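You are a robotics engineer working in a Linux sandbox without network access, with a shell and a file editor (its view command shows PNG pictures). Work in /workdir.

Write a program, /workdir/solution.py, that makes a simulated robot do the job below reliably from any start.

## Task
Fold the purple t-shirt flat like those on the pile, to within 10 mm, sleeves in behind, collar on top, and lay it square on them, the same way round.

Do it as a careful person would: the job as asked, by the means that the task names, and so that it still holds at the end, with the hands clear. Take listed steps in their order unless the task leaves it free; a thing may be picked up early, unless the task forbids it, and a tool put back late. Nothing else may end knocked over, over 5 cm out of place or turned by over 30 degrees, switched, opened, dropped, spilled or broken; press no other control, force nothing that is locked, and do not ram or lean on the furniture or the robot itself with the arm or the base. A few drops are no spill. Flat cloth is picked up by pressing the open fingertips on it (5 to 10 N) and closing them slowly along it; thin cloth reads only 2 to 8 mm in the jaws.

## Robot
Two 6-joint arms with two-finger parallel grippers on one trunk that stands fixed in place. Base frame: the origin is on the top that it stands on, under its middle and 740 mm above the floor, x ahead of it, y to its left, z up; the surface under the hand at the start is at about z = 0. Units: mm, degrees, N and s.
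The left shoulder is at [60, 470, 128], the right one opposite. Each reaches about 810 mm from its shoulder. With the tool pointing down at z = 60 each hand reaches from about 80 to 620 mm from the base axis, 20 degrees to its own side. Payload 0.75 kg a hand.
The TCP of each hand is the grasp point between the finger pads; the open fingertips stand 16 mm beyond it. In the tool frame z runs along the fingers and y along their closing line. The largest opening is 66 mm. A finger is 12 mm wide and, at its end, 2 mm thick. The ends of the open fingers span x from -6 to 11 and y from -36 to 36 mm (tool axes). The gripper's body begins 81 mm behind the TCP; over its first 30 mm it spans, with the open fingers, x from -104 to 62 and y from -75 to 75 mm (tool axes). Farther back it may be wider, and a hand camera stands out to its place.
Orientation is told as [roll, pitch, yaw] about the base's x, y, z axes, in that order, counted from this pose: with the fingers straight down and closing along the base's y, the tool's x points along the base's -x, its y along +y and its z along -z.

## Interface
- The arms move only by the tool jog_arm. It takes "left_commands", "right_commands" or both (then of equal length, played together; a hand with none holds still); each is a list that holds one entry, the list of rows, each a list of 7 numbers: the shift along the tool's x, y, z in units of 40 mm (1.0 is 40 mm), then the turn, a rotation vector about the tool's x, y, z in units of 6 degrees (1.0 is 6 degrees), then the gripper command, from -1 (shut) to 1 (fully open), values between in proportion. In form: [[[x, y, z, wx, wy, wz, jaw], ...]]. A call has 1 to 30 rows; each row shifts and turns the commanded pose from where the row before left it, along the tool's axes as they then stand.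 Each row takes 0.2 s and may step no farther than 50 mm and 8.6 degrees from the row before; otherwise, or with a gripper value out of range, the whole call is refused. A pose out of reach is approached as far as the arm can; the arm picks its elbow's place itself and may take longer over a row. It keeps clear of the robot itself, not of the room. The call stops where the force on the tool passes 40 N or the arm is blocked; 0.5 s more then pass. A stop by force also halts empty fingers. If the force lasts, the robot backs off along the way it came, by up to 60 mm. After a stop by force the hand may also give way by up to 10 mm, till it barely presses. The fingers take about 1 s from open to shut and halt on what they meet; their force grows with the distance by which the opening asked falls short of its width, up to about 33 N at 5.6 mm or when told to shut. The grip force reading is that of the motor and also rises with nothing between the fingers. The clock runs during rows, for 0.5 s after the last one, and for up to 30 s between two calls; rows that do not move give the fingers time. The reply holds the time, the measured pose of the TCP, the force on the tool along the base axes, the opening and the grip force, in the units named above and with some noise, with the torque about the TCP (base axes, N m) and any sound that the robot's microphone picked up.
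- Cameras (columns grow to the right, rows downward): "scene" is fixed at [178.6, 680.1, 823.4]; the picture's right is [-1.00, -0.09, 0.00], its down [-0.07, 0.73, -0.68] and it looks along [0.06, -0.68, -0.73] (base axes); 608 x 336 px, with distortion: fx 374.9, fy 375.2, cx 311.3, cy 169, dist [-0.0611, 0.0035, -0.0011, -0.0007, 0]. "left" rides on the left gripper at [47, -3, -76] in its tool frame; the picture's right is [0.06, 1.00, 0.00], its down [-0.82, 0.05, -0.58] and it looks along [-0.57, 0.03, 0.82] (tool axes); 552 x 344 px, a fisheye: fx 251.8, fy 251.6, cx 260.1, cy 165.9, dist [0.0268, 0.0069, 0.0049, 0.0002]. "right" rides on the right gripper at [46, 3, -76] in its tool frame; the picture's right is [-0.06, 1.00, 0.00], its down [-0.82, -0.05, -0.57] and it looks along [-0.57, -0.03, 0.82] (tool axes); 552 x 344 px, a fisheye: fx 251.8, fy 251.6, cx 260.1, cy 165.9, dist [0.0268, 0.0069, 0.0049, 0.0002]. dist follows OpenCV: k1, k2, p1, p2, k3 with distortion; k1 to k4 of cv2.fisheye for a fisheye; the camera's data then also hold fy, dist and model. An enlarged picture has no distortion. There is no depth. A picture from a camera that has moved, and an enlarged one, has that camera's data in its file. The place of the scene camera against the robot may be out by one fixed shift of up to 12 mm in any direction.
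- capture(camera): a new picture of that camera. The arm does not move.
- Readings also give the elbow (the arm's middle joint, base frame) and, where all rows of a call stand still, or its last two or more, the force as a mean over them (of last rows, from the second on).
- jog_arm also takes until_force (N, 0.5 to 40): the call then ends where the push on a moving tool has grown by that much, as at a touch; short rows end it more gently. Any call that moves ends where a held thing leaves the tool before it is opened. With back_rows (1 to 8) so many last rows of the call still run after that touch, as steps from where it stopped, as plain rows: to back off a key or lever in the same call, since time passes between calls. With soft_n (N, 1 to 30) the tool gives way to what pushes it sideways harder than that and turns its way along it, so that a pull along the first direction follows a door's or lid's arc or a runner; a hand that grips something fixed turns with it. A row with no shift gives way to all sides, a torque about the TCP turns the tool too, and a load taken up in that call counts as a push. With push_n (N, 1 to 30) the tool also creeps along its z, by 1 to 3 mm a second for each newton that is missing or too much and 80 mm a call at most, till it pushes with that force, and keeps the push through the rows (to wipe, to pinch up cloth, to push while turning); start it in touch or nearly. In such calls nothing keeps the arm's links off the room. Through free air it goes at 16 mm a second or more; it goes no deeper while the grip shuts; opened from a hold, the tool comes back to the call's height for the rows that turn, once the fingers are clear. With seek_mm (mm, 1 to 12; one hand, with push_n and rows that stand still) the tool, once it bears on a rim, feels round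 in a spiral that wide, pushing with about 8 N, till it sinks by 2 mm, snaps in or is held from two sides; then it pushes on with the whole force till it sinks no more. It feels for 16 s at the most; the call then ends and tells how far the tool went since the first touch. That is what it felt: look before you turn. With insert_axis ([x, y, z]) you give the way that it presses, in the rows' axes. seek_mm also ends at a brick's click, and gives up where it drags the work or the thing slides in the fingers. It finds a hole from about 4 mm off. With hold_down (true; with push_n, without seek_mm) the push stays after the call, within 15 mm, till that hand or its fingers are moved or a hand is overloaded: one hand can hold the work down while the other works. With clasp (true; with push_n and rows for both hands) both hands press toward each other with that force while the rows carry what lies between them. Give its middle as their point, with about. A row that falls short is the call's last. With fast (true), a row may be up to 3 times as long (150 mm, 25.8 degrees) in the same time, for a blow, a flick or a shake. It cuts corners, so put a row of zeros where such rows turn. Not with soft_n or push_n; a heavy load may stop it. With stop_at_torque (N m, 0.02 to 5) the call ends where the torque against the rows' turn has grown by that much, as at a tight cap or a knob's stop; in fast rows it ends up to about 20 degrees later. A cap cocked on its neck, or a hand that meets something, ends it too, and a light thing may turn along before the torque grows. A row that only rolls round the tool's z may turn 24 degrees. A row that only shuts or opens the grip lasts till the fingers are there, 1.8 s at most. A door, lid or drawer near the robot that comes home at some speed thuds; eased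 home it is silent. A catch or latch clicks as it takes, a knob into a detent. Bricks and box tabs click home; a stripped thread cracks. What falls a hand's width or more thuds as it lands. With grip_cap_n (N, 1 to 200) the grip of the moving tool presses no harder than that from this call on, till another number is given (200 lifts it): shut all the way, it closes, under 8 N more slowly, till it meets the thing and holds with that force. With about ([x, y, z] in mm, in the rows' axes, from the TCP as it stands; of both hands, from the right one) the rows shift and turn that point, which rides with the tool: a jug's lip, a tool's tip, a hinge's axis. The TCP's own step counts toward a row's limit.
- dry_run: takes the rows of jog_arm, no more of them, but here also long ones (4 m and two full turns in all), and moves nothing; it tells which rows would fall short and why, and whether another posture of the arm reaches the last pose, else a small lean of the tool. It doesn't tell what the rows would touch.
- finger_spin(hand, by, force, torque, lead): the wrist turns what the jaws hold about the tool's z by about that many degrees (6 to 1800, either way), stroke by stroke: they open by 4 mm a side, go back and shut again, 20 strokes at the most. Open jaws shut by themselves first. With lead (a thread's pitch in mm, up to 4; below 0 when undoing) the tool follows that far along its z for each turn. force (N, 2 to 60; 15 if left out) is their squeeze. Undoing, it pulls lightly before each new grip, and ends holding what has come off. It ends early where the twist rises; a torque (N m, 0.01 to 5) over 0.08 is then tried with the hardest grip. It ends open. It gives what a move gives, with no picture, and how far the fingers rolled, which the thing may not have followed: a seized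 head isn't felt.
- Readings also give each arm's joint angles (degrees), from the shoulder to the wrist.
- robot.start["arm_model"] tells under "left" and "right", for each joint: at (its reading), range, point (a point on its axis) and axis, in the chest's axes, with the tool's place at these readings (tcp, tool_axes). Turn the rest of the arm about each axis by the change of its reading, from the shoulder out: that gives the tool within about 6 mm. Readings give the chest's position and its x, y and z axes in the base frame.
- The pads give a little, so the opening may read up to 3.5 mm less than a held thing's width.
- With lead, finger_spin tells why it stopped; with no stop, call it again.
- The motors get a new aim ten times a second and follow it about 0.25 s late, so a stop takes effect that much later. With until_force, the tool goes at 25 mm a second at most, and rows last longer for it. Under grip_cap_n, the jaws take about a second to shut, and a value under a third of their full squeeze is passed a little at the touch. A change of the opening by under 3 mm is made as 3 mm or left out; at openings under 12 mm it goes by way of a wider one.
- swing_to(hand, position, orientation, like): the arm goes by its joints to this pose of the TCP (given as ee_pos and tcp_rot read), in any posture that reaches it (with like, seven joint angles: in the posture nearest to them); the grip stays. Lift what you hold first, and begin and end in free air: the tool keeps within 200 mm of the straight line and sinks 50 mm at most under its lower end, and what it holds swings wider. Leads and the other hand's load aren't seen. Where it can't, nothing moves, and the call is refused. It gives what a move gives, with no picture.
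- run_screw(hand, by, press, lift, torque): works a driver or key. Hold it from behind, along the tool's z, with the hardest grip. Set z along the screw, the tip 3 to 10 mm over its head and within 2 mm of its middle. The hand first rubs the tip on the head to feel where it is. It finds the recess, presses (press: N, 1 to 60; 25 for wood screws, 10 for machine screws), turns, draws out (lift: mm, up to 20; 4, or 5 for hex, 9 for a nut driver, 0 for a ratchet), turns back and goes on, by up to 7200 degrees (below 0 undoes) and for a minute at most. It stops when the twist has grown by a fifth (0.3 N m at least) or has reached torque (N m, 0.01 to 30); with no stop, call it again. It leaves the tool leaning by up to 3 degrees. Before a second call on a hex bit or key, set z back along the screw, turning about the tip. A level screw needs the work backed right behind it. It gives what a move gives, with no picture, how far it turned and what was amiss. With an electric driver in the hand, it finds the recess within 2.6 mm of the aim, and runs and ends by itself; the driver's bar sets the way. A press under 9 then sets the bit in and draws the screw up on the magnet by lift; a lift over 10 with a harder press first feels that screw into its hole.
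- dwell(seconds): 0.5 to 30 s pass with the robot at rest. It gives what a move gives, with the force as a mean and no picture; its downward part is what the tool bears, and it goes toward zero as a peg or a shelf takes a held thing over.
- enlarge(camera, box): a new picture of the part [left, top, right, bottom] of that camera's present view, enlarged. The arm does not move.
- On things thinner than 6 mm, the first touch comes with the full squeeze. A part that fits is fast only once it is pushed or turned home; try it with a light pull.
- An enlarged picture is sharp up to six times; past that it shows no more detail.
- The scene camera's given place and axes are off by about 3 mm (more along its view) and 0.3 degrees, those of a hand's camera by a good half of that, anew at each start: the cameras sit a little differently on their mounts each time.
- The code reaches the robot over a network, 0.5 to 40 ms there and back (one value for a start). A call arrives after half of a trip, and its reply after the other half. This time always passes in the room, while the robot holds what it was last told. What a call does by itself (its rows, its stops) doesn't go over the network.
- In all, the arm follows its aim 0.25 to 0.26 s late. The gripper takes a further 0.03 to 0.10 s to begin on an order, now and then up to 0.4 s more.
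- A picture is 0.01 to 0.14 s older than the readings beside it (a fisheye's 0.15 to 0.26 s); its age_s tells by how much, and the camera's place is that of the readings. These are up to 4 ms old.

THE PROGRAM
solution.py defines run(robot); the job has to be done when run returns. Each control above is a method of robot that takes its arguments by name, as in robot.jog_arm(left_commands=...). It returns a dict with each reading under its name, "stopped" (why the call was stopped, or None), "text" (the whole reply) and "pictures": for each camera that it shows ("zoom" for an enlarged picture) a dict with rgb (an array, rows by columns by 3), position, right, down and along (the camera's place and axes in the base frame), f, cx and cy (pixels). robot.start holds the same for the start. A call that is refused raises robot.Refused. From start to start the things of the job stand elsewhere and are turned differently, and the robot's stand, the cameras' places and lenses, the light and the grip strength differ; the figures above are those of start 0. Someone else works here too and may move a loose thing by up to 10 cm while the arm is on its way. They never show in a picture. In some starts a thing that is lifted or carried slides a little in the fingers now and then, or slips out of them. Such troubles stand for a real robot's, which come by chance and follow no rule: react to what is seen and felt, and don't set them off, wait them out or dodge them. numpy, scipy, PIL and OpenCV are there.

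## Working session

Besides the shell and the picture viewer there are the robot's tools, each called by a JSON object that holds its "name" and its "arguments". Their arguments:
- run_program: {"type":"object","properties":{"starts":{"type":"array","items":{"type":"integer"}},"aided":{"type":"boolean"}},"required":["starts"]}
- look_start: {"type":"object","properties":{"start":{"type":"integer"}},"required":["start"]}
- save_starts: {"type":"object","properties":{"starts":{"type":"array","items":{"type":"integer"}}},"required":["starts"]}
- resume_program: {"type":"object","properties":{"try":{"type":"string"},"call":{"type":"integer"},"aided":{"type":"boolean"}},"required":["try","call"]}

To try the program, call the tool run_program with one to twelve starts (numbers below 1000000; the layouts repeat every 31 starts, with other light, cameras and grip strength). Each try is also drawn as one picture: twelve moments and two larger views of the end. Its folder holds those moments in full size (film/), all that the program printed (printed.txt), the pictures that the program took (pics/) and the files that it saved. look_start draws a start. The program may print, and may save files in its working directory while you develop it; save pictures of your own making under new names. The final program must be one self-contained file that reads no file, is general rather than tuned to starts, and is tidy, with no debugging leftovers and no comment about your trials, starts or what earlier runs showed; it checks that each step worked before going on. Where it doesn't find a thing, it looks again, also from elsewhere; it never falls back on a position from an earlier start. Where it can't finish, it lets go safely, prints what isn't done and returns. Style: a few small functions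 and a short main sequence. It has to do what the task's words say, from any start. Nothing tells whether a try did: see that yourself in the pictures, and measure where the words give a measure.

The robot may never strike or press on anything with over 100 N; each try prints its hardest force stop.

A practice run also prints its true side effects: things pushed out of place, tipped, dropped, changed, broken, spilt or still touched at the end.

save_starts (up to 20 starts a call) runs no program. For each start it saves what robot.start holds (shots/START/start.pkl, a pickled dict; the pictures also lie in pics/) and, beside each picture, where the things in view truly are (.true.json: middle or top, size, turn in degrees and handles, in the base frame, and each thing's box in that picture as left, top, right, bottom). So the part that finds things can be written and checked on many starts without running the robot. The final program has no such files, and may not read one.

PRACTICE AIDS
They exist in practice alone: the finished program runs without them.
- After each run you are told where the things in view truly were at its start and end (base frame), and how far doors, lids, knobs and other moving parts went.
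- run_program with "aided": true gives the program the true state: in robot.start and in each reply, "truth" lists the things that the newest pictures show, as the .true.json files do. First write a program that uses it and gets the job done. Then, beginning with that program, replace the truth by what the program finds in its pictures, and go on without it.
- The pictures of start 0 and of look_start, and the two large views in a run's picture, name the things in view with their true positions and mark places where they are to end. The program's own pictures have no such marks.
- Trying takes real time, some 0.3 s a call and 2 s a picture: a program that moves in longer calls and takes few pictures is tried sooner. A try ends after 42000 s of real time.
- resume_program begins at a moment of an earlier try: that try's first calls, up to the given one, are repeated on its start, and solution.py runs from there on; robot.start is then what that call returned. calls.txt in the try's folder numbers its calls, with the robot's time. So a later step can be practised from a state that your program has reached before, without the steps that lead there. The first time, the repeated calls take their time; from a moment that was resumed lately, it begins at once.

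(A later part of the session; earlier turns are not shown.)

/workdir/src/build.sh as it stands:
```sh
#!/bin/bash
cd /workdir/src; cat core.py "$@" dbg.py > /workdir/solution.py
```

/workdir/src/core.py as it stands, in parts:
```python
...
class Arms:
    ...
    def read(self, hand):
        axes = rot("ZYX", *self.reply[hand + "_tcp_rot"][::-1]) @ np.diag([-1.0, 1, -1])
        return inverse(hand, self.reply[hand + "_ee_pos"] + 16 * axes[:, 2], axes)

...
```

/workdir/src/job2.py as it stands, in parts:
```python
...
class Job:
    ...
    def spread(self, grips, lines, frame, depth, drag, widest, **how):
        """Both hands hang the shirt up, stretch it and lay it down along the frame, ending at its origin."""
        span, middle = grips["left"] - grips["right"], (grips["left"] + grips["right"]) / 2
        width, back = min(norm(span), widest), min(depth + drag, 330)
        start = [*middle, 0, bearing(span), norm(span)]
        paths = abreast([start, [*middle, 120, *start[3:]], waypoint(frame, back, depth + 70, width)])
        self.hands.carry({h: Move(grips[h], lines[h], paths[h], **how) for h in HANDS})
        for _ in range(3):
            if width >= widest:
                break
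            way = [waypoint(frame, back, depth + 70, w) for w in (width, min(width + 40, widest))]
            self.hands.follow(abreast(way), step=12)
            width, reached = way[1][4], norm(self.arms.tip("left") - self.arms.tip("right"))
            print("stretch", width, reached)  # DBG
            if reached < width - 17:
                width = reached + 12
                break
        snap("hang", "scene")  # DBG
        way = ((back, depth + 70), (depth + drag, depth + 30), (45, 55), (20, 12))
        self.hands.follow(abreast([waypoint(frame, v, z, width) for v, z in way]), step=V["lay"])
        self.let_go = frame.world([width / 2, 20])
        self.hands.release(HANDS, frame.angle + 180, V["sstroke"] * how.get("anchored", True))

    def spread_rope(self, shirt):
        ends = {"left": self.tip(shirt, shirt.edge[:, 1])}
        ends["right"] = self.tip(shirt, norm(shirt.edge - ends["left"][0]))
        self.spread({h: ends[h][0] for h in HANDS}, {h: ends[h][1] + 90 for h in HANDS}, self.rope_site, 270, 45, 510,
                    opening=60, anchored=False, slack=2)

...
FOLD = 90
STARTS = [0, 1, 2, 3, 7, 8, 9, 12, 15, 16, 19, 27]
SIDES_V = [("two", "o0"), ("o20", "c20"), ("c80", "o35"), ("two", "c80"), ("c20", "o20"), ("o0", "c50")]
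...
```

```bash
cd /workdir/src; python - <<'EOF'
s=open('job2.py').read()
s=s.replace("min(depth + drag, 330)","min(depth + drag, frame.origin[0] - 200)")
s=s.replace("STARTS = [0, 1, 2, 3, 7, 8, 9, 12, 15, 16, 19, 27]","STARTS = [0, 1, 2, 20, 7, 8, 9, 12, 15, 16, 19, 27]")
s=s.replace("self.rope_site, 270, 45, 510","self.rope_site, 270, 30, 510")
open('job2.py','w').write(s)
EOF
./build.sh hands.py job2.py; cd ..; for s in 20 1; do python dev/sim.py $s >/dev/null; echo == $s; grep -E "^touch|TROUBLE|sim:|Error|^bench|thick" /tmp/m_start$s/log.txt | cut -c1-12 | tr '\n' ' '; done
```

```text
== 20
bench Frame( touch 16 {'l touch 24 {'l touch 26 {'l touch 28 {'l touch 45 {'l touch 90 {'l touch 25 {'l touch 20 {'l touch 5 {'le touch 19 {'l touch 219 {' touch 83 {'l == 1
bench Frame( touch 19 {'l touch 28 {'l touch 23 {'l touch 29 {'l touch 45 {'l touch 5 {'le touch 25 {'l touch 67 {'l touch 2 {'le touch 17 {'l touch 208 {' touch 112 {' 
```

{"name": "run_program", "arguments": {"starts": [0,1,2,20,7,8,9,12,15,16,19,27], "aided": true}}

```text
start 0: the program ran to its end; ended at 386 s after 210 calls; force stops 0; side effects: none; picture: runs/009_start0/film.png
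truly, at the start (base frame, mm): purple choir t-shirt middle [145.0, 159.0, 30.0], its own corners (two of the hem, then the upper outer ends) [[108.0, 162.0, 2.0], [103.0, 220.0, 2.0], [94.0, 180.0, 23.0], [178.0, 168.0, 1.0]], the middle of its top edge [162.0, 229.0, 3.0], 21% lying open; music book middle [557.0, -403.0, 24.0], turned -1.0 degrees; music book middle [558.0, -403.0, 8.0], turned -1.0 degrees; stock box middle [630.0, 500.0, 28.0], turned -95.0 degrees; folded purple t-shirt middle [180.0, -184.0, 52.0], turned -77.0 degrees; folded purple t-shirt middle [180.0, -181.0, 31.0], turned -76.0 degrees; folded purple t-shirt middle [187.0, -183.0, 10.0], turned -78.0 degrees; pencil middle [645.0, 680.0, 3.0], turned -60.0 degrees
truly, at the end (base frame, mm): purple choir t-shirt middle [387.0, 70.0, 10.0], its own corners (two of the hem, then the upper outer ends) [[463.0, 284.0, 7.0], [344.0, 134.0, 4.0], [438.0, -145.0, 5.0], [267.0, 227.0, 3.0]], the middle of its top edge [255.0, -32.0, 5.0], 53% lying open; music book middle [557.0, -403.0, 24.0], turned -1.0 degrees; music book middle [558.0, -403.0, 8.0], turned -1.0 degrees; folded purple t-shirt middle [180.0, -184.0, 52.0], turned -77.0 degrees; folded purple t-shirt middle [180.0, -181.0, 31.0], turned -76.0 degrees

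start 1: the program ran to its end; ended at 160 s after 85 calls; force stops 0; side effects: choir tee is still touched; picture: runs/009_start1/film.png
truly, at the start (base frame, mm): purple choir t-shirt middle [141.0, 184.0, 30.0], its own corners (two of the hem, then the upper outer ends) [[106.0, 194.0, 2.0], [114.0, 253.0, 2.0], [96.0, 215.0, 23.0], [175.0, 185.0, 1.0]], the middle of its top edge [173.0, 249.0, 3.0], 21% lying open; music book middle [557.0, -403.0, 24.0], turned -1.0 degrees; music book middle [558.0, -403.0, 8.0], turned -1.0 degrees; folded purple t-shirt middle [259.0, -279.0, 52.0], turned -94.0 degrees; folded purple t-shirt middle [258.0, -281.0, 31.0], turned -92.0 degrees; folded purple t-shirt middle [263.0, -289.0, 10.0], turned -95.0 degrees
truly, at the end (base frame, mm): purple choir t-shirt middle [352.0, 314.0, 14.0], its own corners (two of the hem, then the upper outer ends) [[376.0, 582.0, 41.0], [333.0, 288.0, 24.0], [346.0, 127.0, 8.0], [408.0, 245.0, 38.0]], the middle of its top edge [376.0, 156.0, 36.0], 32% lying open; stock box middle [630.0, 500.0, 28.0], turned -95.0 degrees; pencil middle [645.0, 680.0, 3.0], turned -60.0 degrees; folded purple t-shirt middle [258.0, -281.0, 31.0], turned -92.0 degrees; folded purple t-shirt middle [259.0, -279.0, 52.0], turned -94.0 degrees; folded purple t-shirt middle [263.0, -289.0, 10.0], turned -95.0 degrees
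solution.py:584: RuntimeWarning: invalid value encountered in arccos
  lean = np.degrees(np.arccos(-axes[2, 2])) * toward(bearing(axes[:, 2]))
  r = _umath_linalg.det(a, signature=signature)

start 2: the program ran to its end; ended at 299 s after 173 calls; force stops 1, the hardest at 43 N; side effects: none; picture: runs/009_start2/film.png
truly, at the start (base frame, mm): purple choir t-shirt middle [169.0, 123.0, 30.0], its own corners (two of the hem, then the upper outer ends) [[140.0, 146.0, 2.0], [169.0, 197.0, 2.0], [138.0, 169.0, 23.0], [201.0, 112.0, 1.0]], the middle of its top edge [222.0, 172.0, 3.0], 21% lying open; music book middle [557.0, -403.0, 24.0], turned -1.0 degrees; music book middle [558.0, -403.0, 8.0], turned -1.0 degrees; folded purple t-shirt middle [284.0, -121.0, 52.0], turned -89.0 degrees; folded purple t-shirt middle [285.0, -119.0, 31.0], turned -88.0 degrees; folded purple t-shirt middle [289.0, -127.0, 10.0], turned -91.0 degrees
truly, at the end (base frame, mm): purple choir t-shirt middle [385.0, 491.0, 20.0], its own corners (two of the hem, then the upper outer ends) [[411.0, 306.0, 2.0], [465.0, 373.0, 13.0], [336.0, 575.0, 28.0], [406.0, 341.0, 23.0]], the middle of its top edge [383.0, 572.0, 30.0], 30% lying open; music book middle [557.0, -403.0, 24.0], turned -1.0 degrees; music book middle [558.0, -403.0, 8.0], turned -1.0 degrees

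start 20: the program ran to its end; ended at 324 s after 182 calls; force stops 0; side effects: none; picture: runs/009_start20/film.png
truly, at the start (base frame, mm): purple choir t-shirt middle [210.0, 163.0, 30.0], its own corners (two of the hem, then the upper outer ends) [[174.0, 170.0, 2.0], [176.0, 229.0, 2.0], [162.0, 190.0, 23.0], [244.0, 168.0, 1.0]], the middle of its top edge [235.0, 231.0, 3.0], 21% lying open; music book middle [557.0, -353.0, 24.0], turned -1.0 degrees; music book middle [558.0, -353.0, 8.0], turned -1.0 degrees; folded purple t-shirt middle [186.0, -159.0, 52.0], turned -82.0 degrees; folded purple t-shirt middle [186.0, -154.0, 31.0], turned -81.0 degrees; folded purple t-shirt middle [193.0, -159.0, 10.0], turned -83.0 degrees
truly, at the end (base frame, mm): purple choir t-shirt middle [329.0, 472.0, 19.0], its own corners (two of the hem, then the upper outer ends) [[278.0, 264.0, 2.0], [285.0, 336.0, 14.0], [252.0, 469.0, 5.0], [425.0, 478.0, 4.0]], the middle of its top edge [356.0, 671.0, 35.0], 33% lying open; music book middle [557.0, -353.0, 24.0], turned -1.0 degrees; music book middle [558.0, -353.0, 8.0], turned -1.0 degrees; folded purple t-shirt middle [186.0, -159.0, 52.0], turned -82.0 degrees

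start 7: the program ran to its end; ended at 85 s after 50 calls; force stops 0; side effects: none; picture: runs/009_start7/film.png
truly, at the start (base frame, mm): purple choir t-shirt middle [161.0, 160.0, 30.0], its own corners (two of the hem, then the upper outer ends) [[125.0, 160.0, 2.0], [115.0, 218.0, 2.0], [109.0, 177.0, 23.0], [194.0, 172.0, 1.0]], the middle of its top edge [173.0, 232.0, 3.0], 21% lying open; music book middle [557.0, -403.0, 24.0], turned -1.0 degrees; music book middle [558.0, -403.0, 8.0], turned -1.0 degrees; folded purple t-shirt middle [138.0, -198.0, 52.0], turned -105.0 degrees; folded purple t-shirt middle [136.0, -203.0, 31.0], turned -103.0 degrees; folded purple t-shirt middle [140.0, -208.0, 10.0], turned -106.0 degrees; stock box middle [630.0, 500.0, 28.0], turned -95.0 degrees
truly, at the end (base frame, mm): purple choir t-shirt middle [161.0, 160.0, 30.0], its own corners (two of the hem, then the upper outer ends) [[125.0, 160.0, 2.0], [115.0, 218.0, 2.0], [109.0, 177.0, 23.0], [194.0, 172.0, 1.0]], the middle of its top edge [173.0, 232.0, 3.0], 21% lying open; folded purple t-shirt middle [138.0, -198.0, 52.0], turned -105.0 degrees; stock box middle [630.0, 500.0, 28.0], turned -95.0 degrees; folded purple t-shirt middle [136.0, -203.0, 31.0], turned -103.0 degrees

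start 8: the program ran to its end; ended at 348 s after 201 calls; force stops 0; side effects: none; picture: runs/009_start8/film.png
truly, at the start (base frame, mm): purple choir t-shirt middle [203.0, 141.0, 30.0], its own corners (two of the hem, then the upper outer ends) [[167.0, 148.0, 2.0], [169.0, 207.0, 2.0], [155.0, 168.0, 23.0], [237.0, 146.0, 1.0]], the middle of its top edge [229.0, 209.0, 3.0], 21% lying open; music book middle [557.0, -403.0, 24.0], turned -1.0 degrees; music book middle [558.0, -403.0, 8.0], turned -1.0 degrees; folded purple t-shirt middle [174.0, -224.0, 52.0], turned -108.0 degrees; folded purple t-shirt middle [171.0, -225.0, 31.0], turned -107.0 degrees; folded purple t-shirt middle [175.0, -231.0, 10.0], turned -110.0 degrees
truly, at the end (base frame, mm): purple choir t-shirt middle [146.0, -231.0, 72.0], its own corners (two of the hem, then the upper outer ends) [[262.0, -140.0, 41.0], [206.0, -340.0, 20.0], [108.0, -249.0, 68.0], [180.0, -262.0, 89.0]], the middle of its top edge [256.0, -289.0, 64.0], 33% lying open; folded purple t-shirt middle [169.0, -223.0, 52.0], turned -109.0 degrees; music book middle [557.0, -403.0, 24.0], turned -1.0 degrees; music book middle [558.0, -403.0, 8.0], turned -1.0 degrees; folded purple t-shirt middle [167.0, -225.0, 31.0], turned -108.0 degrees; folded purple t-shirt middle [171.0, -230.0, 10.0], turned -110.0 degrees; stock box middle [630.0, 500.0, 28.0], turned -95.0 degrees

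start 9: the program ran to its end; ended at 332 s after 182 calls; force stops 0; side effects: choir tee is still touched; picture: runs/009_start9/film.png
truly, at the start (base frame, mm): purple choir t-shirt middle [184.0, 132.0, 30.0], its own corners (two of the hem, then the upper outer ends) [[151.0, 149.0, 2.0], [169.0, 205.0, 2.0], [145.0, 171.0, 23.0], [218.0, 127.0, 1.0]], the middle of its top edge [226.0, 190.0, 3.0], 21% lying open; music book middle [557.0, -453.0, 24.0], turned -1.0 degrees; music book middle [558.0, -453.0, 8.0], turned -1.0 degrees; folded purple t-shirt middle [185.0, -191.0, 52.0], turned -74.0 degrees; folded purple t-shirt middle [184.0, -191.0, 31.0], turned -73.0 degrees; folded purple t-shirt middle [192.0, -192.0, 10.0], turned -75.0 degrees
truly, at the end (base frame, mm): purple choir t-shirt middle [208.0, 397.0, 33.0], its own corners (two of the hem, then the upper outer ends) [[193.0, 504.0, 2.0], [279.0, 383.0, 2.0], [249.0, 326.0, 1.0], [195.0, 435.0, 3.0]], the middle of its top edge [132.0, 343.0, 8.0], 16% lying open; music book middle [557.0, -453.0, 24.0], turned -1.0 degrees; music book middle [558.0, -453.0, 8.0], turned -1.0 degrees; folded purple t-shirt middle [185.0, -191.0, 52.0], turned -74.0 degrees; folded purple t-shirt middle [184.0, -191.0, 31.0], turned -73.0 degrees; folded purple t-shirt middle [192.0, -192.0, 10.0], turned -75.0 degrees

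start 12: the program ran to its end; ended at 370 s after 196 calls; force stops 0; side effects: none; picture: runs/009_start12/film.png
truly, at the start (base frame, mm): purple choir t-shirt middle [107.0, 166.0, 30.0], its own corners (two of the hem, then the upper outer ends) [[80.0, 190.0, 2.0], [111.0, 240.0, 2.0], [79.0, 213.0, 23.0], [139.0, 153.0, 1.0]], the middle of its top edge [163.0, 211.0, 3.0], 21% lying open; music book middle [557.0, -403.0, 24.0], turned -1.0 degrees; music book middle [558.0, -403.0, 8.0], turned -1.0 degrees; folded purple t-shirt middle [257.0, -259.0, 52.0], turned -67.0 degrees; folded purple t-shirt middle [256.0, -263.0, 31.0], turned -66.0 degrees; folded purple t-shirt middle [264.0, -264.0, 10.0], turned -69.0 degrees; stock box middle [630.0, 500.0, 28.0], turned -95.0 degrees
truly, at the end (base frame, mm): purple choir t-shirt middle [330.0, 412.0, 15.0], its own corners (two of the hem, then the upper outer ends) [[330.0, 231.0, 2.0], [293.0, 267.0, 9.0], [402.0, 530.0, 6.0], [292.0, 268.0, 22.0]], the middle of its top edge [359.0, 518.0, 24.0], 31% lying open; folded purple t-shirt middle [257.0, -259.0, 52.0], turned -67.0 degrees; folded purple t-shirt middle [256.0, -263.0, 31.0], turned -66.0 degrees; folded purple t-shirt middle [264.0, -264.0, 10.0], turned -69.0 degrees; music book middle [557.0, -403.0, 24.0], turned -1.0 degrees; music book middle [558.0, -403.0, 8.0], turned -1.0 degrees

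start 15: the program ran to its end; ended at 388 s after 206 calls; force stops 0; side effects: none; picture: runs/009_start15/film.png
truly, at the start (base frame, mm): purple choir t-shirt middle [181.0, 104.0, 30.0], its own corners (two of the hem, then the upper outer ends) [[144.0, 111.0, 2.0], [146.0, 170.0, 2.0], [132.0, 130.0, 23.0], [214.0, 109.0, 1.0]], the middle of its top edge [205.0, 172.0, 3.0], 21% lying open; folded purple t-shirt middle [185.0, -245.0, 52.0], turned -95.0 degrees; folded purple t-shirt middle [183.0, -248.0, 31.0], turned -94.0 degrees; folded purple t-shirt middle [189.0, -257.0, 10.0], turned -97.0 degrees; stock box middle [630.0, 400.0, 28.0], turned -95.0 degrees; pencil middle [645.0, 580.0, 3.0], turned -60.0 degrees
truly, at the end (base frame, mm): purple choir t-shirt middle [367.0, 280.0, 14.0], its own corners (two of the hem, then the upper outer ends) [[266.0, 302.0, 3.0], [353.0, 546.0, 2.0], [290.0, 229.0, 1.0], [426.0, 133.0, 1.0]], the middle of its top edge [304.0, 131.0, 2.0], 43% lying open; folded purple t-shirt middle [185.0, -245.0, 52.0], turned -95.0 degrees; music book middle [557.0, -503.0, 24.0], turned -1.0 degrees; music book middle [558.0, -503.0, 8.0], turned -1.0 degrees; folded purple t-shirt middle [183.0, -248.0, 31.0], turned -94.0 degrees; folded purple t-shirt middle [189.0, -257.0, 10.0], turned -97.0 degrees

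start 16: the program ran to its end; ended at 381 s after 202 calls; force stops 2, the hardest at 42 N; side effects: none; picture: runs/009_start16/film.png
truly, at the start (base frame, mm): purple choir t-shirt middle [195.0, 156.0, 30.0], its own corners (two of the hem, then the upper outer ends) [[159.0, 153.0, 2.0], [146.0, 211.0, 2.0], [142.0, 169.0, 23.0], [227.0, 168.0, 1.0]], the middle of its top edge [203.0, 227.0, 3.0], 21% lying open; music book middle [557.0, -403.0, 24.0], turned -1.0 degrees; music book middle [558.0, -403.0, 8.0], turned -1.0 degrees; folded purple t-shirt middle [189.0, -184.0, 52.0], turned -71.0 degrees; folded purple t-shirt middle [188.0, -186.0, 31.0], turned -70.0 degrees; folded purple t-shirt middle [196.0, -187.0, 10.0], turned -73.0 degrees
truly, at the end (base frame, mm): purple choir t-shirt middle [343.0, 171.0, 8.0], its own corners (two of the hem, then the upper outer ends) [[242.0, 137.0, 11.0], [435.0, -91.0, 14.0], [218.0, 66.0, 1.0], [439.0, 414.0, 17.0]], the middle of its top edge [272.0, 268.0, 2.0], 52% lying open; folded purple t-shirt middle [189.0, -184.0, 52.0], turned -71.0 degrees; music book middle [557.0, -403.0, 24.0], turned -1.0 degrees; music book middle [558.0, -403.0, 8.0], turned -1.0 degrees; folded purple t-shirt middle [188.0, -186.0, 31.0], turned -70.0 degrees; folded purple t-shirt middle [196.0, -187.0, 10.0], turned -73.0 degrees

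start 19: the program ran to its end; ended at 394 s after 217 calls; force stops 0; side effects: none; picture: runs/009_start19/film.png
truly, at the start (base frame, mm): purple choir t-shirt middle [139.0, 151.0, 30.0], its own corners (two of the hem, then the upper outer ends) [[103.0, 159.0, 2.0], [106.0, 218.0, 2.0], [92.0, 179.0, 23.0], [173.0, 154.0, 1.0]], the middle of its top edge [166.0, 218.0, 3.0], 21% lying open; music book middle [557.0, -403.0, 24.0], turned -1.0 degrees; music book middle [558.0, -403.0, 8.0], turned -1.0 degrees; folded purple t-shirt middle [271.0, -158.0, 52.0], turned -88.0 degrees; folded purple t-shirt middle [272.0, -156.0, 31.0], turned -87.0 degrees; folded purple t-shirt middle [278.0, -164.0, 10.0], turned -90.0 degrees
truly, at the end (base frame, mm): purple choir t-shirt middle [394.0, 211.0, 11.0], its own corners (two of the hem, then the upper outer ends) [[269.0, 346.0, 2.0], [450.0, 460.0, 16.0], [291.0, 216.0, 2.0], [319.0, -1.0, 8.0]], the middle of its top edge [452.0, 62.0, 46.0], 47% lying open; music book middle [557.0, -403.0, 24.0], turned -1.0 degrees; music book middle [558.0, -403.0, 8.0], turned -1.0 degrees; folded purple t-shirt middle [271.0, -159.0, 52.0], turned -88.0 degrees; folded purple t-shirt middle [272.0, -157.0, 31.0], turned -87.0 degrees

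start 27: the program ran to its end; ended at 283 s after 167 calls; force stops 0; side effects: none; picture: runs/009_start27/film.png
truly, at the start (base frame, mm): purple choir t-shirt middle [181.0, 65.0, 30.0], its own corners (two of the hem, then the upper outer ends) [[151.0, 86.0, 2.0], [177.0, 139.0, 2.0], [148.0, 109.0, 23.0], [214.0, 56.0, 1.0]], the middle of its top edge [232.0, 117.0, 3.0], 21% lying open; music book middle [557.0, -503.0, 24.0], turned -1.0 degrees; music book middle [558.0, -503.0, 8.0], turned -1.0 degrees; folded purple t-shirt middle [205.0, -221.0, 52.0], turned -72.0 degrees; folded purple t-shirt middle [204.0, -221.0, 31.0], turned -71.0 degrees; folded purple t-shirt middle [212.0, -223.0, 10.0], turned -74.0 degrees; stock box middle [630.0, 400.0, 28.0], turned -95.0 degrees
truly, at the end (base frame, mm): purple choir t-shirt middle [322.0, 447.0, 15.0], its own corners (two of the hem, then the upper outer ends) [[278.0, 279.0, 2.0], [381.0, 301.0, 20.0], [364.0, 519.0, 25.0], [366.0, 325.0, 2.0]], the middle of its top edge [400.0, 560.0, 2.0], 33% lying open; music book middle [557.0, -503.0, 24.0], turned -1.0 degrees; folded purple t-shirt middle [205.0, -221.0, 52.0], turned -72.0 degrees; music book middle [558.0, -503.0, 8.0], turned -1.0 degrees; folded purple t-shirt middle [204.0, -221.0, 31.0], turned -71.0 degrees; folded purple t-shirt middle [212.0, -223.0, 10.0], turned -74.0 degrees; pencil middle [645.0, 580.0, 3.0], turned -60.0 degrees
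```

```bash
cd /workdir; for s in 0 1 2 20 7 8 9 12 15 16 19 27; do echo "== $s $(ls runs/009_start$s | grep '^c[0-9]' | sed 's/^c[0-9]*_//; s/.pkl//' | tr '\n' ' ') $(tail -1 runs/009_start$s/log.txt)"; grep -E "TROUBLE|Trouble:|Error|thick|left out" runs/009_start$s/log.txt | cut -c1-150; done; ROW=1 NOL=1 python dev/charts.py 009 0.22 11 50,620,-170,690 0:'0[2-9]|1[0-2]' 2:'0[2-9]|1[0-2]' 20:'0[2-9]|1[0-2]' 8:'0[2-9]|1[0-2]' 9:'0[2-9]|1[0-2]' 12:'0[2-9]|1[0-2]' 15:'0[2-9]|1[0-2]' 16:'0[2-9]|1[0-2]' 19:'0[2-9]|1[0-2]' 27:'0[2-9]|1[0-2]'
```

```text
== 0 pile heap pull pull rope shoulders pull rope pull rope pull rope  END Fri Jan  1 22:01:30 2027
<run_path>.Trouble: the shirt did not come flat
== 1 pile heap pull pull  END Fri Jan  1 21:30:33 2027
TROUBLE the cloth is not in the jaws
<run_path>.Trouble: the cloth is not in the jaws
    raise LinAlgError("SVD did not converge")
numpy.linalg.LinAlgError: SVD did not converge
== 2 pile heap pull pull failed failed failed rope pull failed failed failed  END Fri Jan  1 21:55:29 2027
TROUBLE stopped in row 2 (left hand): the held thing left the tool; the commanded pose is now the measured one
TROUBLE stopped in row 2 (right hand): the force on the tool passed its limit at 43 N (the readings are from after the stop); the commanded pose is no
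TROUBLE the cloth is not in the jaws
TROUBLE the cloth is out of reach
TROUBLE the cloth is out of reach
TROUBLE the cloth is out of reach
<run_path>.Trouble: the shirt did not come flat
== 20 pile heap pull pull rope shoulders pull rope pull failed failed failed  END Fri Jan  1 21:52:17 2027
TROUBLE the cloth is out of reach
TROUBLE the cloth is out of reach
TROUBLE the cloth is out of reach
<run_path>.Trouble: the shirt did not come flat
== 7  END Fri Jan  1 21:21:11 2027
<run_path>.Trouble: the print on the pile was not seen often enough
== 8 pile heap pull pull rope shoulders hem cuff0 wipe c50 cuff0 half end  END Fri Jan  1 21:58:40 2027
== 9 pile heap pull pull rope pull rope pull failed failed failed failed  END Fri Jan  1 22:05:43 2027
TROUBLE stopped in row 2 (right hand): the held thing left the tool; the commanded pose is now the measured one
TROUBLE the cloth is out of reach
TROUBLE the cloth is out of reach
TROUBLE the cloth is out of reach
<run_path>.Trouble: the shirt did not come flat
== 12 pile heap pull pull rope pull rope pull rope pull failed failed  END Fri Jan  1 21:59:31 2027
TROUBLE the cloth is out of reach
TROUBLE the cloth is out of reach
<run_path>.Trouble: the shirt did not come flat
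== 15 pile heap pull pull rope shoulders pull rope pull rope shoulders pull  END Fri Jan  1 22:02:55 2027
<run_path>.Trouble: the shirt did not come flat
== 16 pile heap pull pull rope shoulders pull failed failed rope pull rope  END Fri Jan  1 22:00:23 2027
TROUBLE stopped in row 2 (left hand): the force on the tool passed its limit at 42 N (the readings are from after the stop); the commanded pose is now
TROUBLE stopped in row 2 (left hand): the force on the tool passed its limit at 41 N (the readings are from after the stop); the commanded pose is now
<run_path>.Trouble: the shirt did not come flat
== 19 pile heap pull pull rope shoulders pull rope pull rope pull rope  END Fri Jan  1 22:04:32 2027
<run_path>.Trouble: the shirt did not come flat
== 27 pile heap pull pull failed rope pull failed failed failed failed failed  END Fri Jan  1 21:43:33 2027
TROUBLE the cloth is not in the jaws
TROUBLE the cloth is out of reach
TROUBLE the cloth is out of reach
TROUBLE the cloth is out of reach
TROUBLE the cloth is out of reach
TROUBLE the cloth is out of reach
<run_path>.Trouble: the shirt did not come flat
```

View /tmp/a.png

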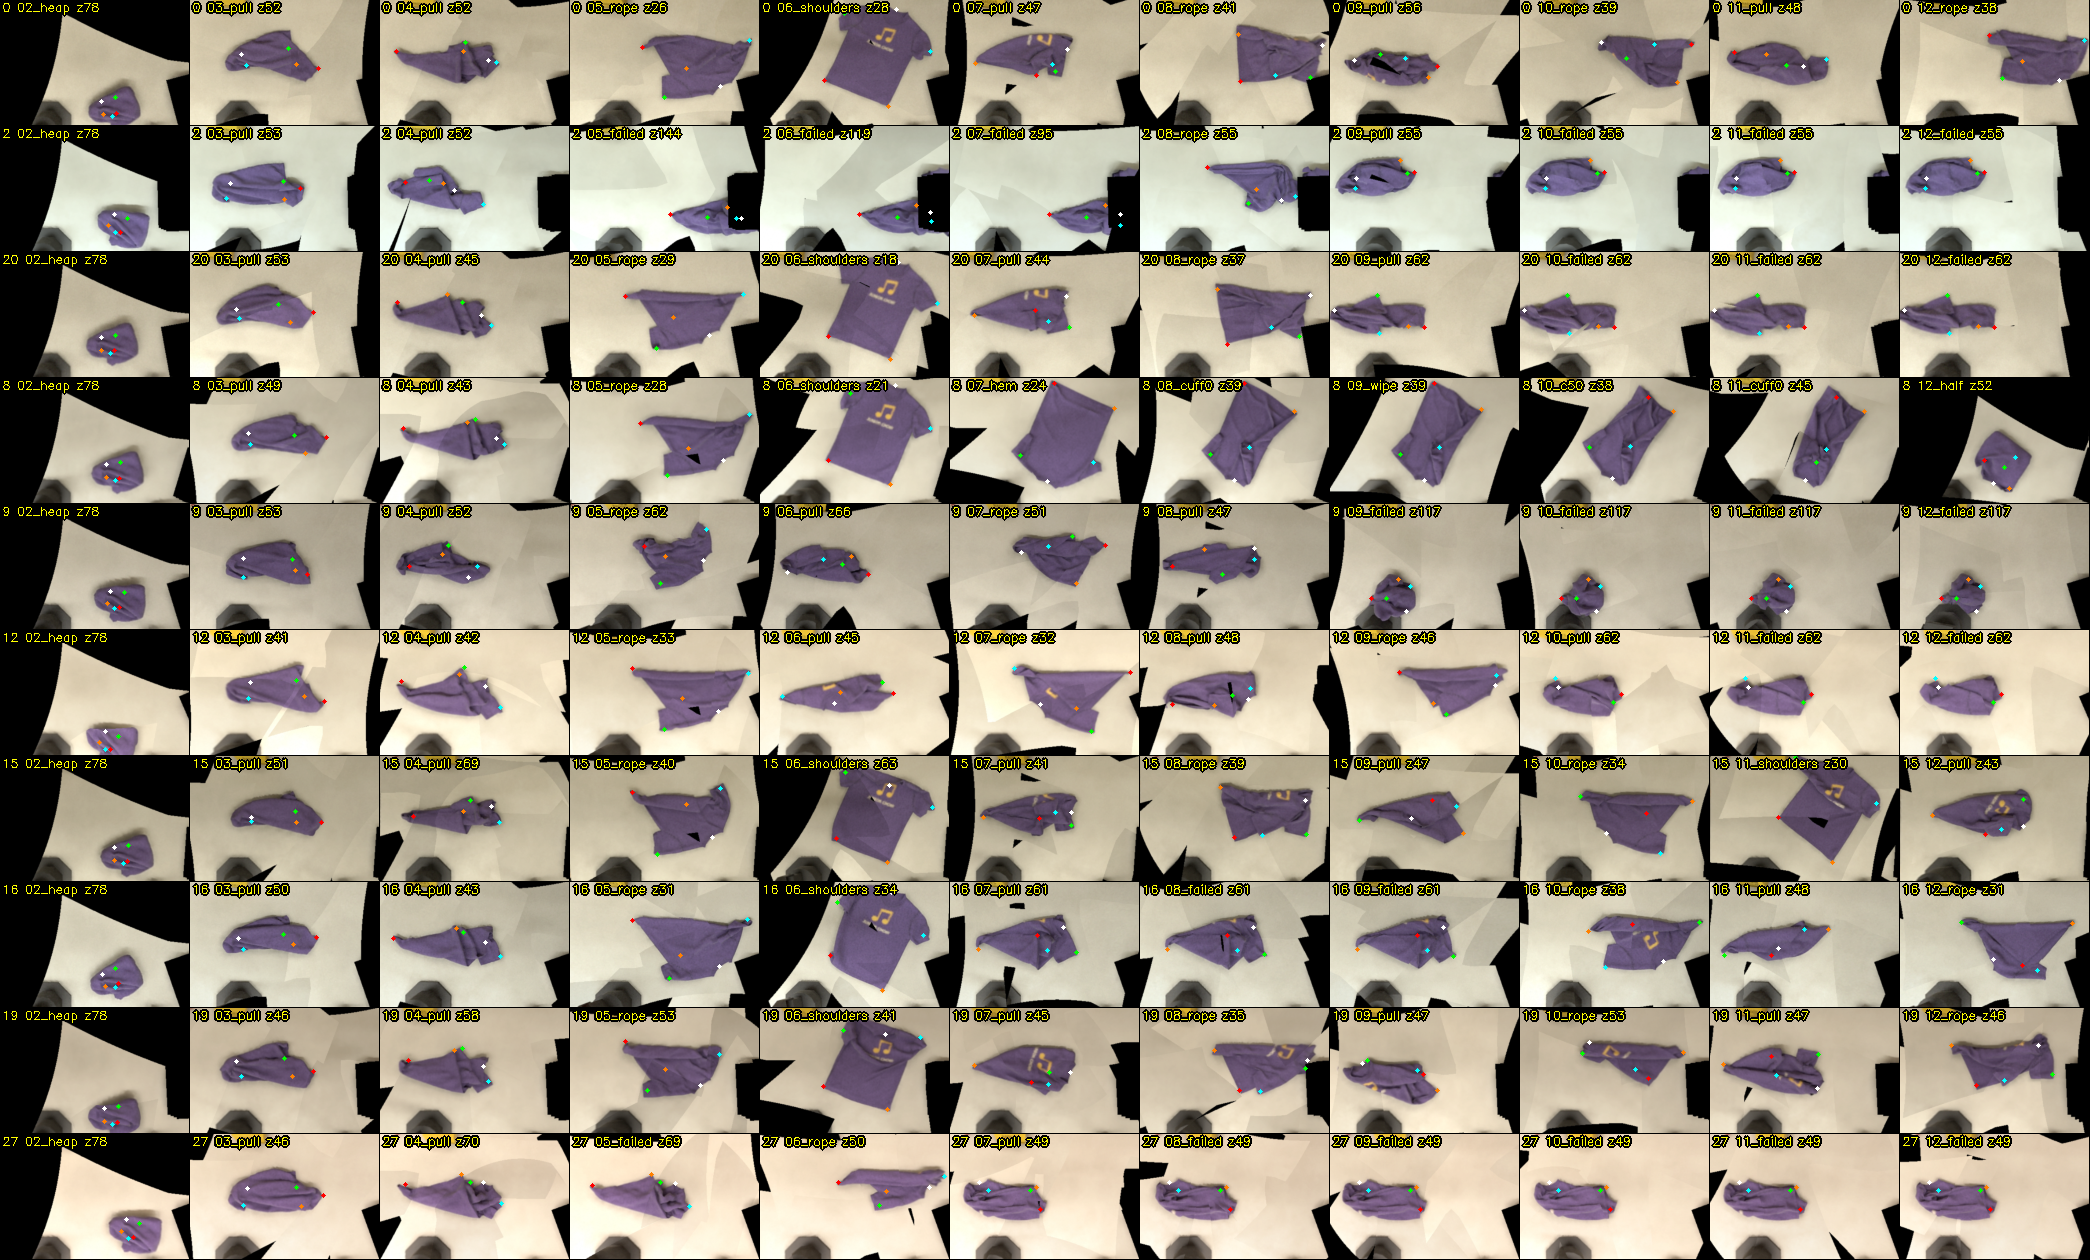

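```bash
cd /workdir; for s in 0 20 8 15 16 19 12; do echo "== $s $(sed -n 2p runs/009_start$s/log.txt)"; grep -A1 "== chart 0[5-7]" runs/009_start$s/log.txt | grep "^shirt"; done; grep -E "^profile|^SIDE|^strip|^package" runs/009_start8/log.txt; python dev/charts.py 009 0.75 4 c330 0:06 20:06 8:'06|07' 15:06 16:06 19:06 15:11
```

```text
== 0 {'side': ('two', 'o0'), 'lay': 42, 'drag': 25, 'sstroke': 25, 'lean': 0, 'stroke': 25, 'ease': 0, 'hu': 64, 'half': 405, 'inset': 32}
shirt 3 [582.7 238.8] 213 area 90352 neck 0.87 sh 0.50 1.00 hem 0.00 sides 0.00 0.53 all 0.46 False
shirt 2 [190.  249.4] 336 area 137176 neck 0.90 sh 0.83 1.00 hem 0.66 sides 1.00 0.47 all 0.70 True
shirt 2 [ 19.4 337.9] 11 area 50708 neck 0.60 sh 1.00 0.50 hem 0.00 sides 0.00 0.00 all 0.22 False
== 20 {'side': ('two', 'c80'), 'lay': 42, 'drag': 50, 'sstroke': 25, 'lean': 28, 'stroke': 25, 'ease': 2, 'hu': 72, 'half': 415, 'inset': 44}
shirt 2 [584.8 309.6] 216 area 82440 neck 0.97 sh 1.00 1.00 hem 0.00 sides 0.00 0.56 all 0.47 False
shirt 2 [184.6 231.6] 337 area 137676 neck 0.87 sh 1.00 1.00 hem 0.60 sides 1.00 0.00 all 0.67 True
shirt 2 [666.9 216.8] 151 area 53324 neck 0.57 sh 0.67 0.00 hem 0.00 sides 0.22 0.00 all 0.21 False
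== 8 {'side': ('o0', 'c50'), 'lay': 48, 'drag': 50, 'sstroke': 25, 'lean': 0, 'stroke': 25, 'ease': 2, 'hu': 72, 'half': 415, 'inset': 32}
shirt 2 [584.3 251.3] 217 area 80720 neck 1.00 sh 1.00 1.00 hem 0.00 sides 0.00 0.56 all 0.47 False
shirt 2 [190.3 242.5] 338 area 139236 neck 0.97 sh 1.00 1.00 hem 0.96 sides 1.00 0.78 all 0.79 True
shirt 2 [541.8  87.7] 156 area 133328 neck 0.80 sh 0.67 1.00 hem 1.00 sides 1.00 1.00 all 0.71 False
== 15 {'side': ('c80', 'o35'), 'lay': 48, 'drag': 25, 'sstroke': 0, 'lean': 0, 'stroke': 0, 'ease': 0, 'hu': 64, 'half': 405, 'inset': 32}
shirt 2 [579.3 313.7] 219 area 83268 neck 1.00 sh 0.92 1.00 hem 0.00 sides 0.00 0.67 all 0.45 False
shirt 2 [194.  251.9] 336 area 124520 neck 0.00 sh 0.00 0.00 hem 0.87 sides 0.30 0.97 all 0.49 True
shirt 2 [520.8 537.2] 249 area 49720 neck 0.67 sh 0.00 0.00 hem 0.00 sides 0.00 0.67 all 0.18 False
== 16 {'side': ('two', 'c80'), 'lay': 42, 'drag': 50, 'sstroke': 0, 'lean': 0, 'stroke': 0, 'ease': 2, 'hu': 72, 'half': 415, 'inset': 32}
shirt 3 [554.5 285.2] 221 area 95324 neck 0.90 sh 0.75 0.92 hem 0.08 sides 0.00 1.00 all 0.42 False
shirt 2 [197.2 268.1] 334 area 138304 neck 1.00 sh 1.00 1.00 hem 0.83 sides 0.35 1.00 all 0.66 True
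shirt 2 [212.5 536.7] 288 area 62108 neck 0.73 sh 0.17 0.00 hem 0.06 sides 0.95 0.00 all 0.24 False
== 19 {'side': ('c20', 'o20'), 'lay': 28, 'drag': 25, 'sstroke': 0, 'lean': 28, 'stroke': 0, 'ease': 0, 'hu': 72, 'half': 405, 'inset': 44}
shirt 3 [595.1 371.2] 221 area 71968 neck 0.93 sh 1.00 0.58 hem 0.00 sides 0.00 0.58 all 0.33 False
shirt 2 [202.2 254.3] 341 area 115704 neck 0.00 sh 0.00 0.00 hem 1.00 sides 0.49 1.00 all 0.44 True
shirt 3 [ 31.2 245.4] 20 area 59952 neck 0.70 sh 0.00 0.75 hem 0.00 sides 0.00 0.00 all 0.24 False
== 12 {'side': ('o20', 'c20'), 'lay': 28, 'drag': 50, 'sstroke': 0, 'lean': 28, 'stroke': 25, 'ease': 2, 'hu': 64, 'half': 415, 'inset': 44}
shirt 2 [569.8 296.4] 220 area 84584 neck 1.00 sh 0.17 1.00 hem 0.00 sides 0.00 0.69 all 0.42 False
shirt 2 [664.5 338.3] 197 area 49516 neck 0.80 sh 0.75 1.00 hem 0.00 sides 0.00 0.00 all 0.23 False
shirt 2 [556.9 -23.8] 133 area 79840 neck 1.00 sh 1.00 1.00 hem 0.00 sides 0.84 0.00 all 0.49 True
profile [[152, 153, 154, 158, 213, 164, 126], [157, 155, 155, 154, 168, 187, 160]]
SIDE -1 o0
profile [[71, 124, 101, 74, 68, 68, 67], [156, 155, 155, 154, 168, 188, 156]]
profile [[23, 100, 89, 72, 65, 64, 64], [157, 157, 155, 154, 170, 190, 165]]
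SIDE 1 c50
profile [[32, 109, 97, 77, 67, 62, 57], [78, 85, 105, 133, 181, 196, 134]]
profile [[32, 117, 106, 89, 89, 83, 79], [82, 91, 97, 94, 86, 82, 77]]
strip Frame(origin=array([350.4, 177.1]), angle=np.float64(149.99030212394158)) [202.  421.7]
package Frame(origin=array([243. , 231.5]), angle=np.float64(145.99030212394158)) [222.5 208.7]
```

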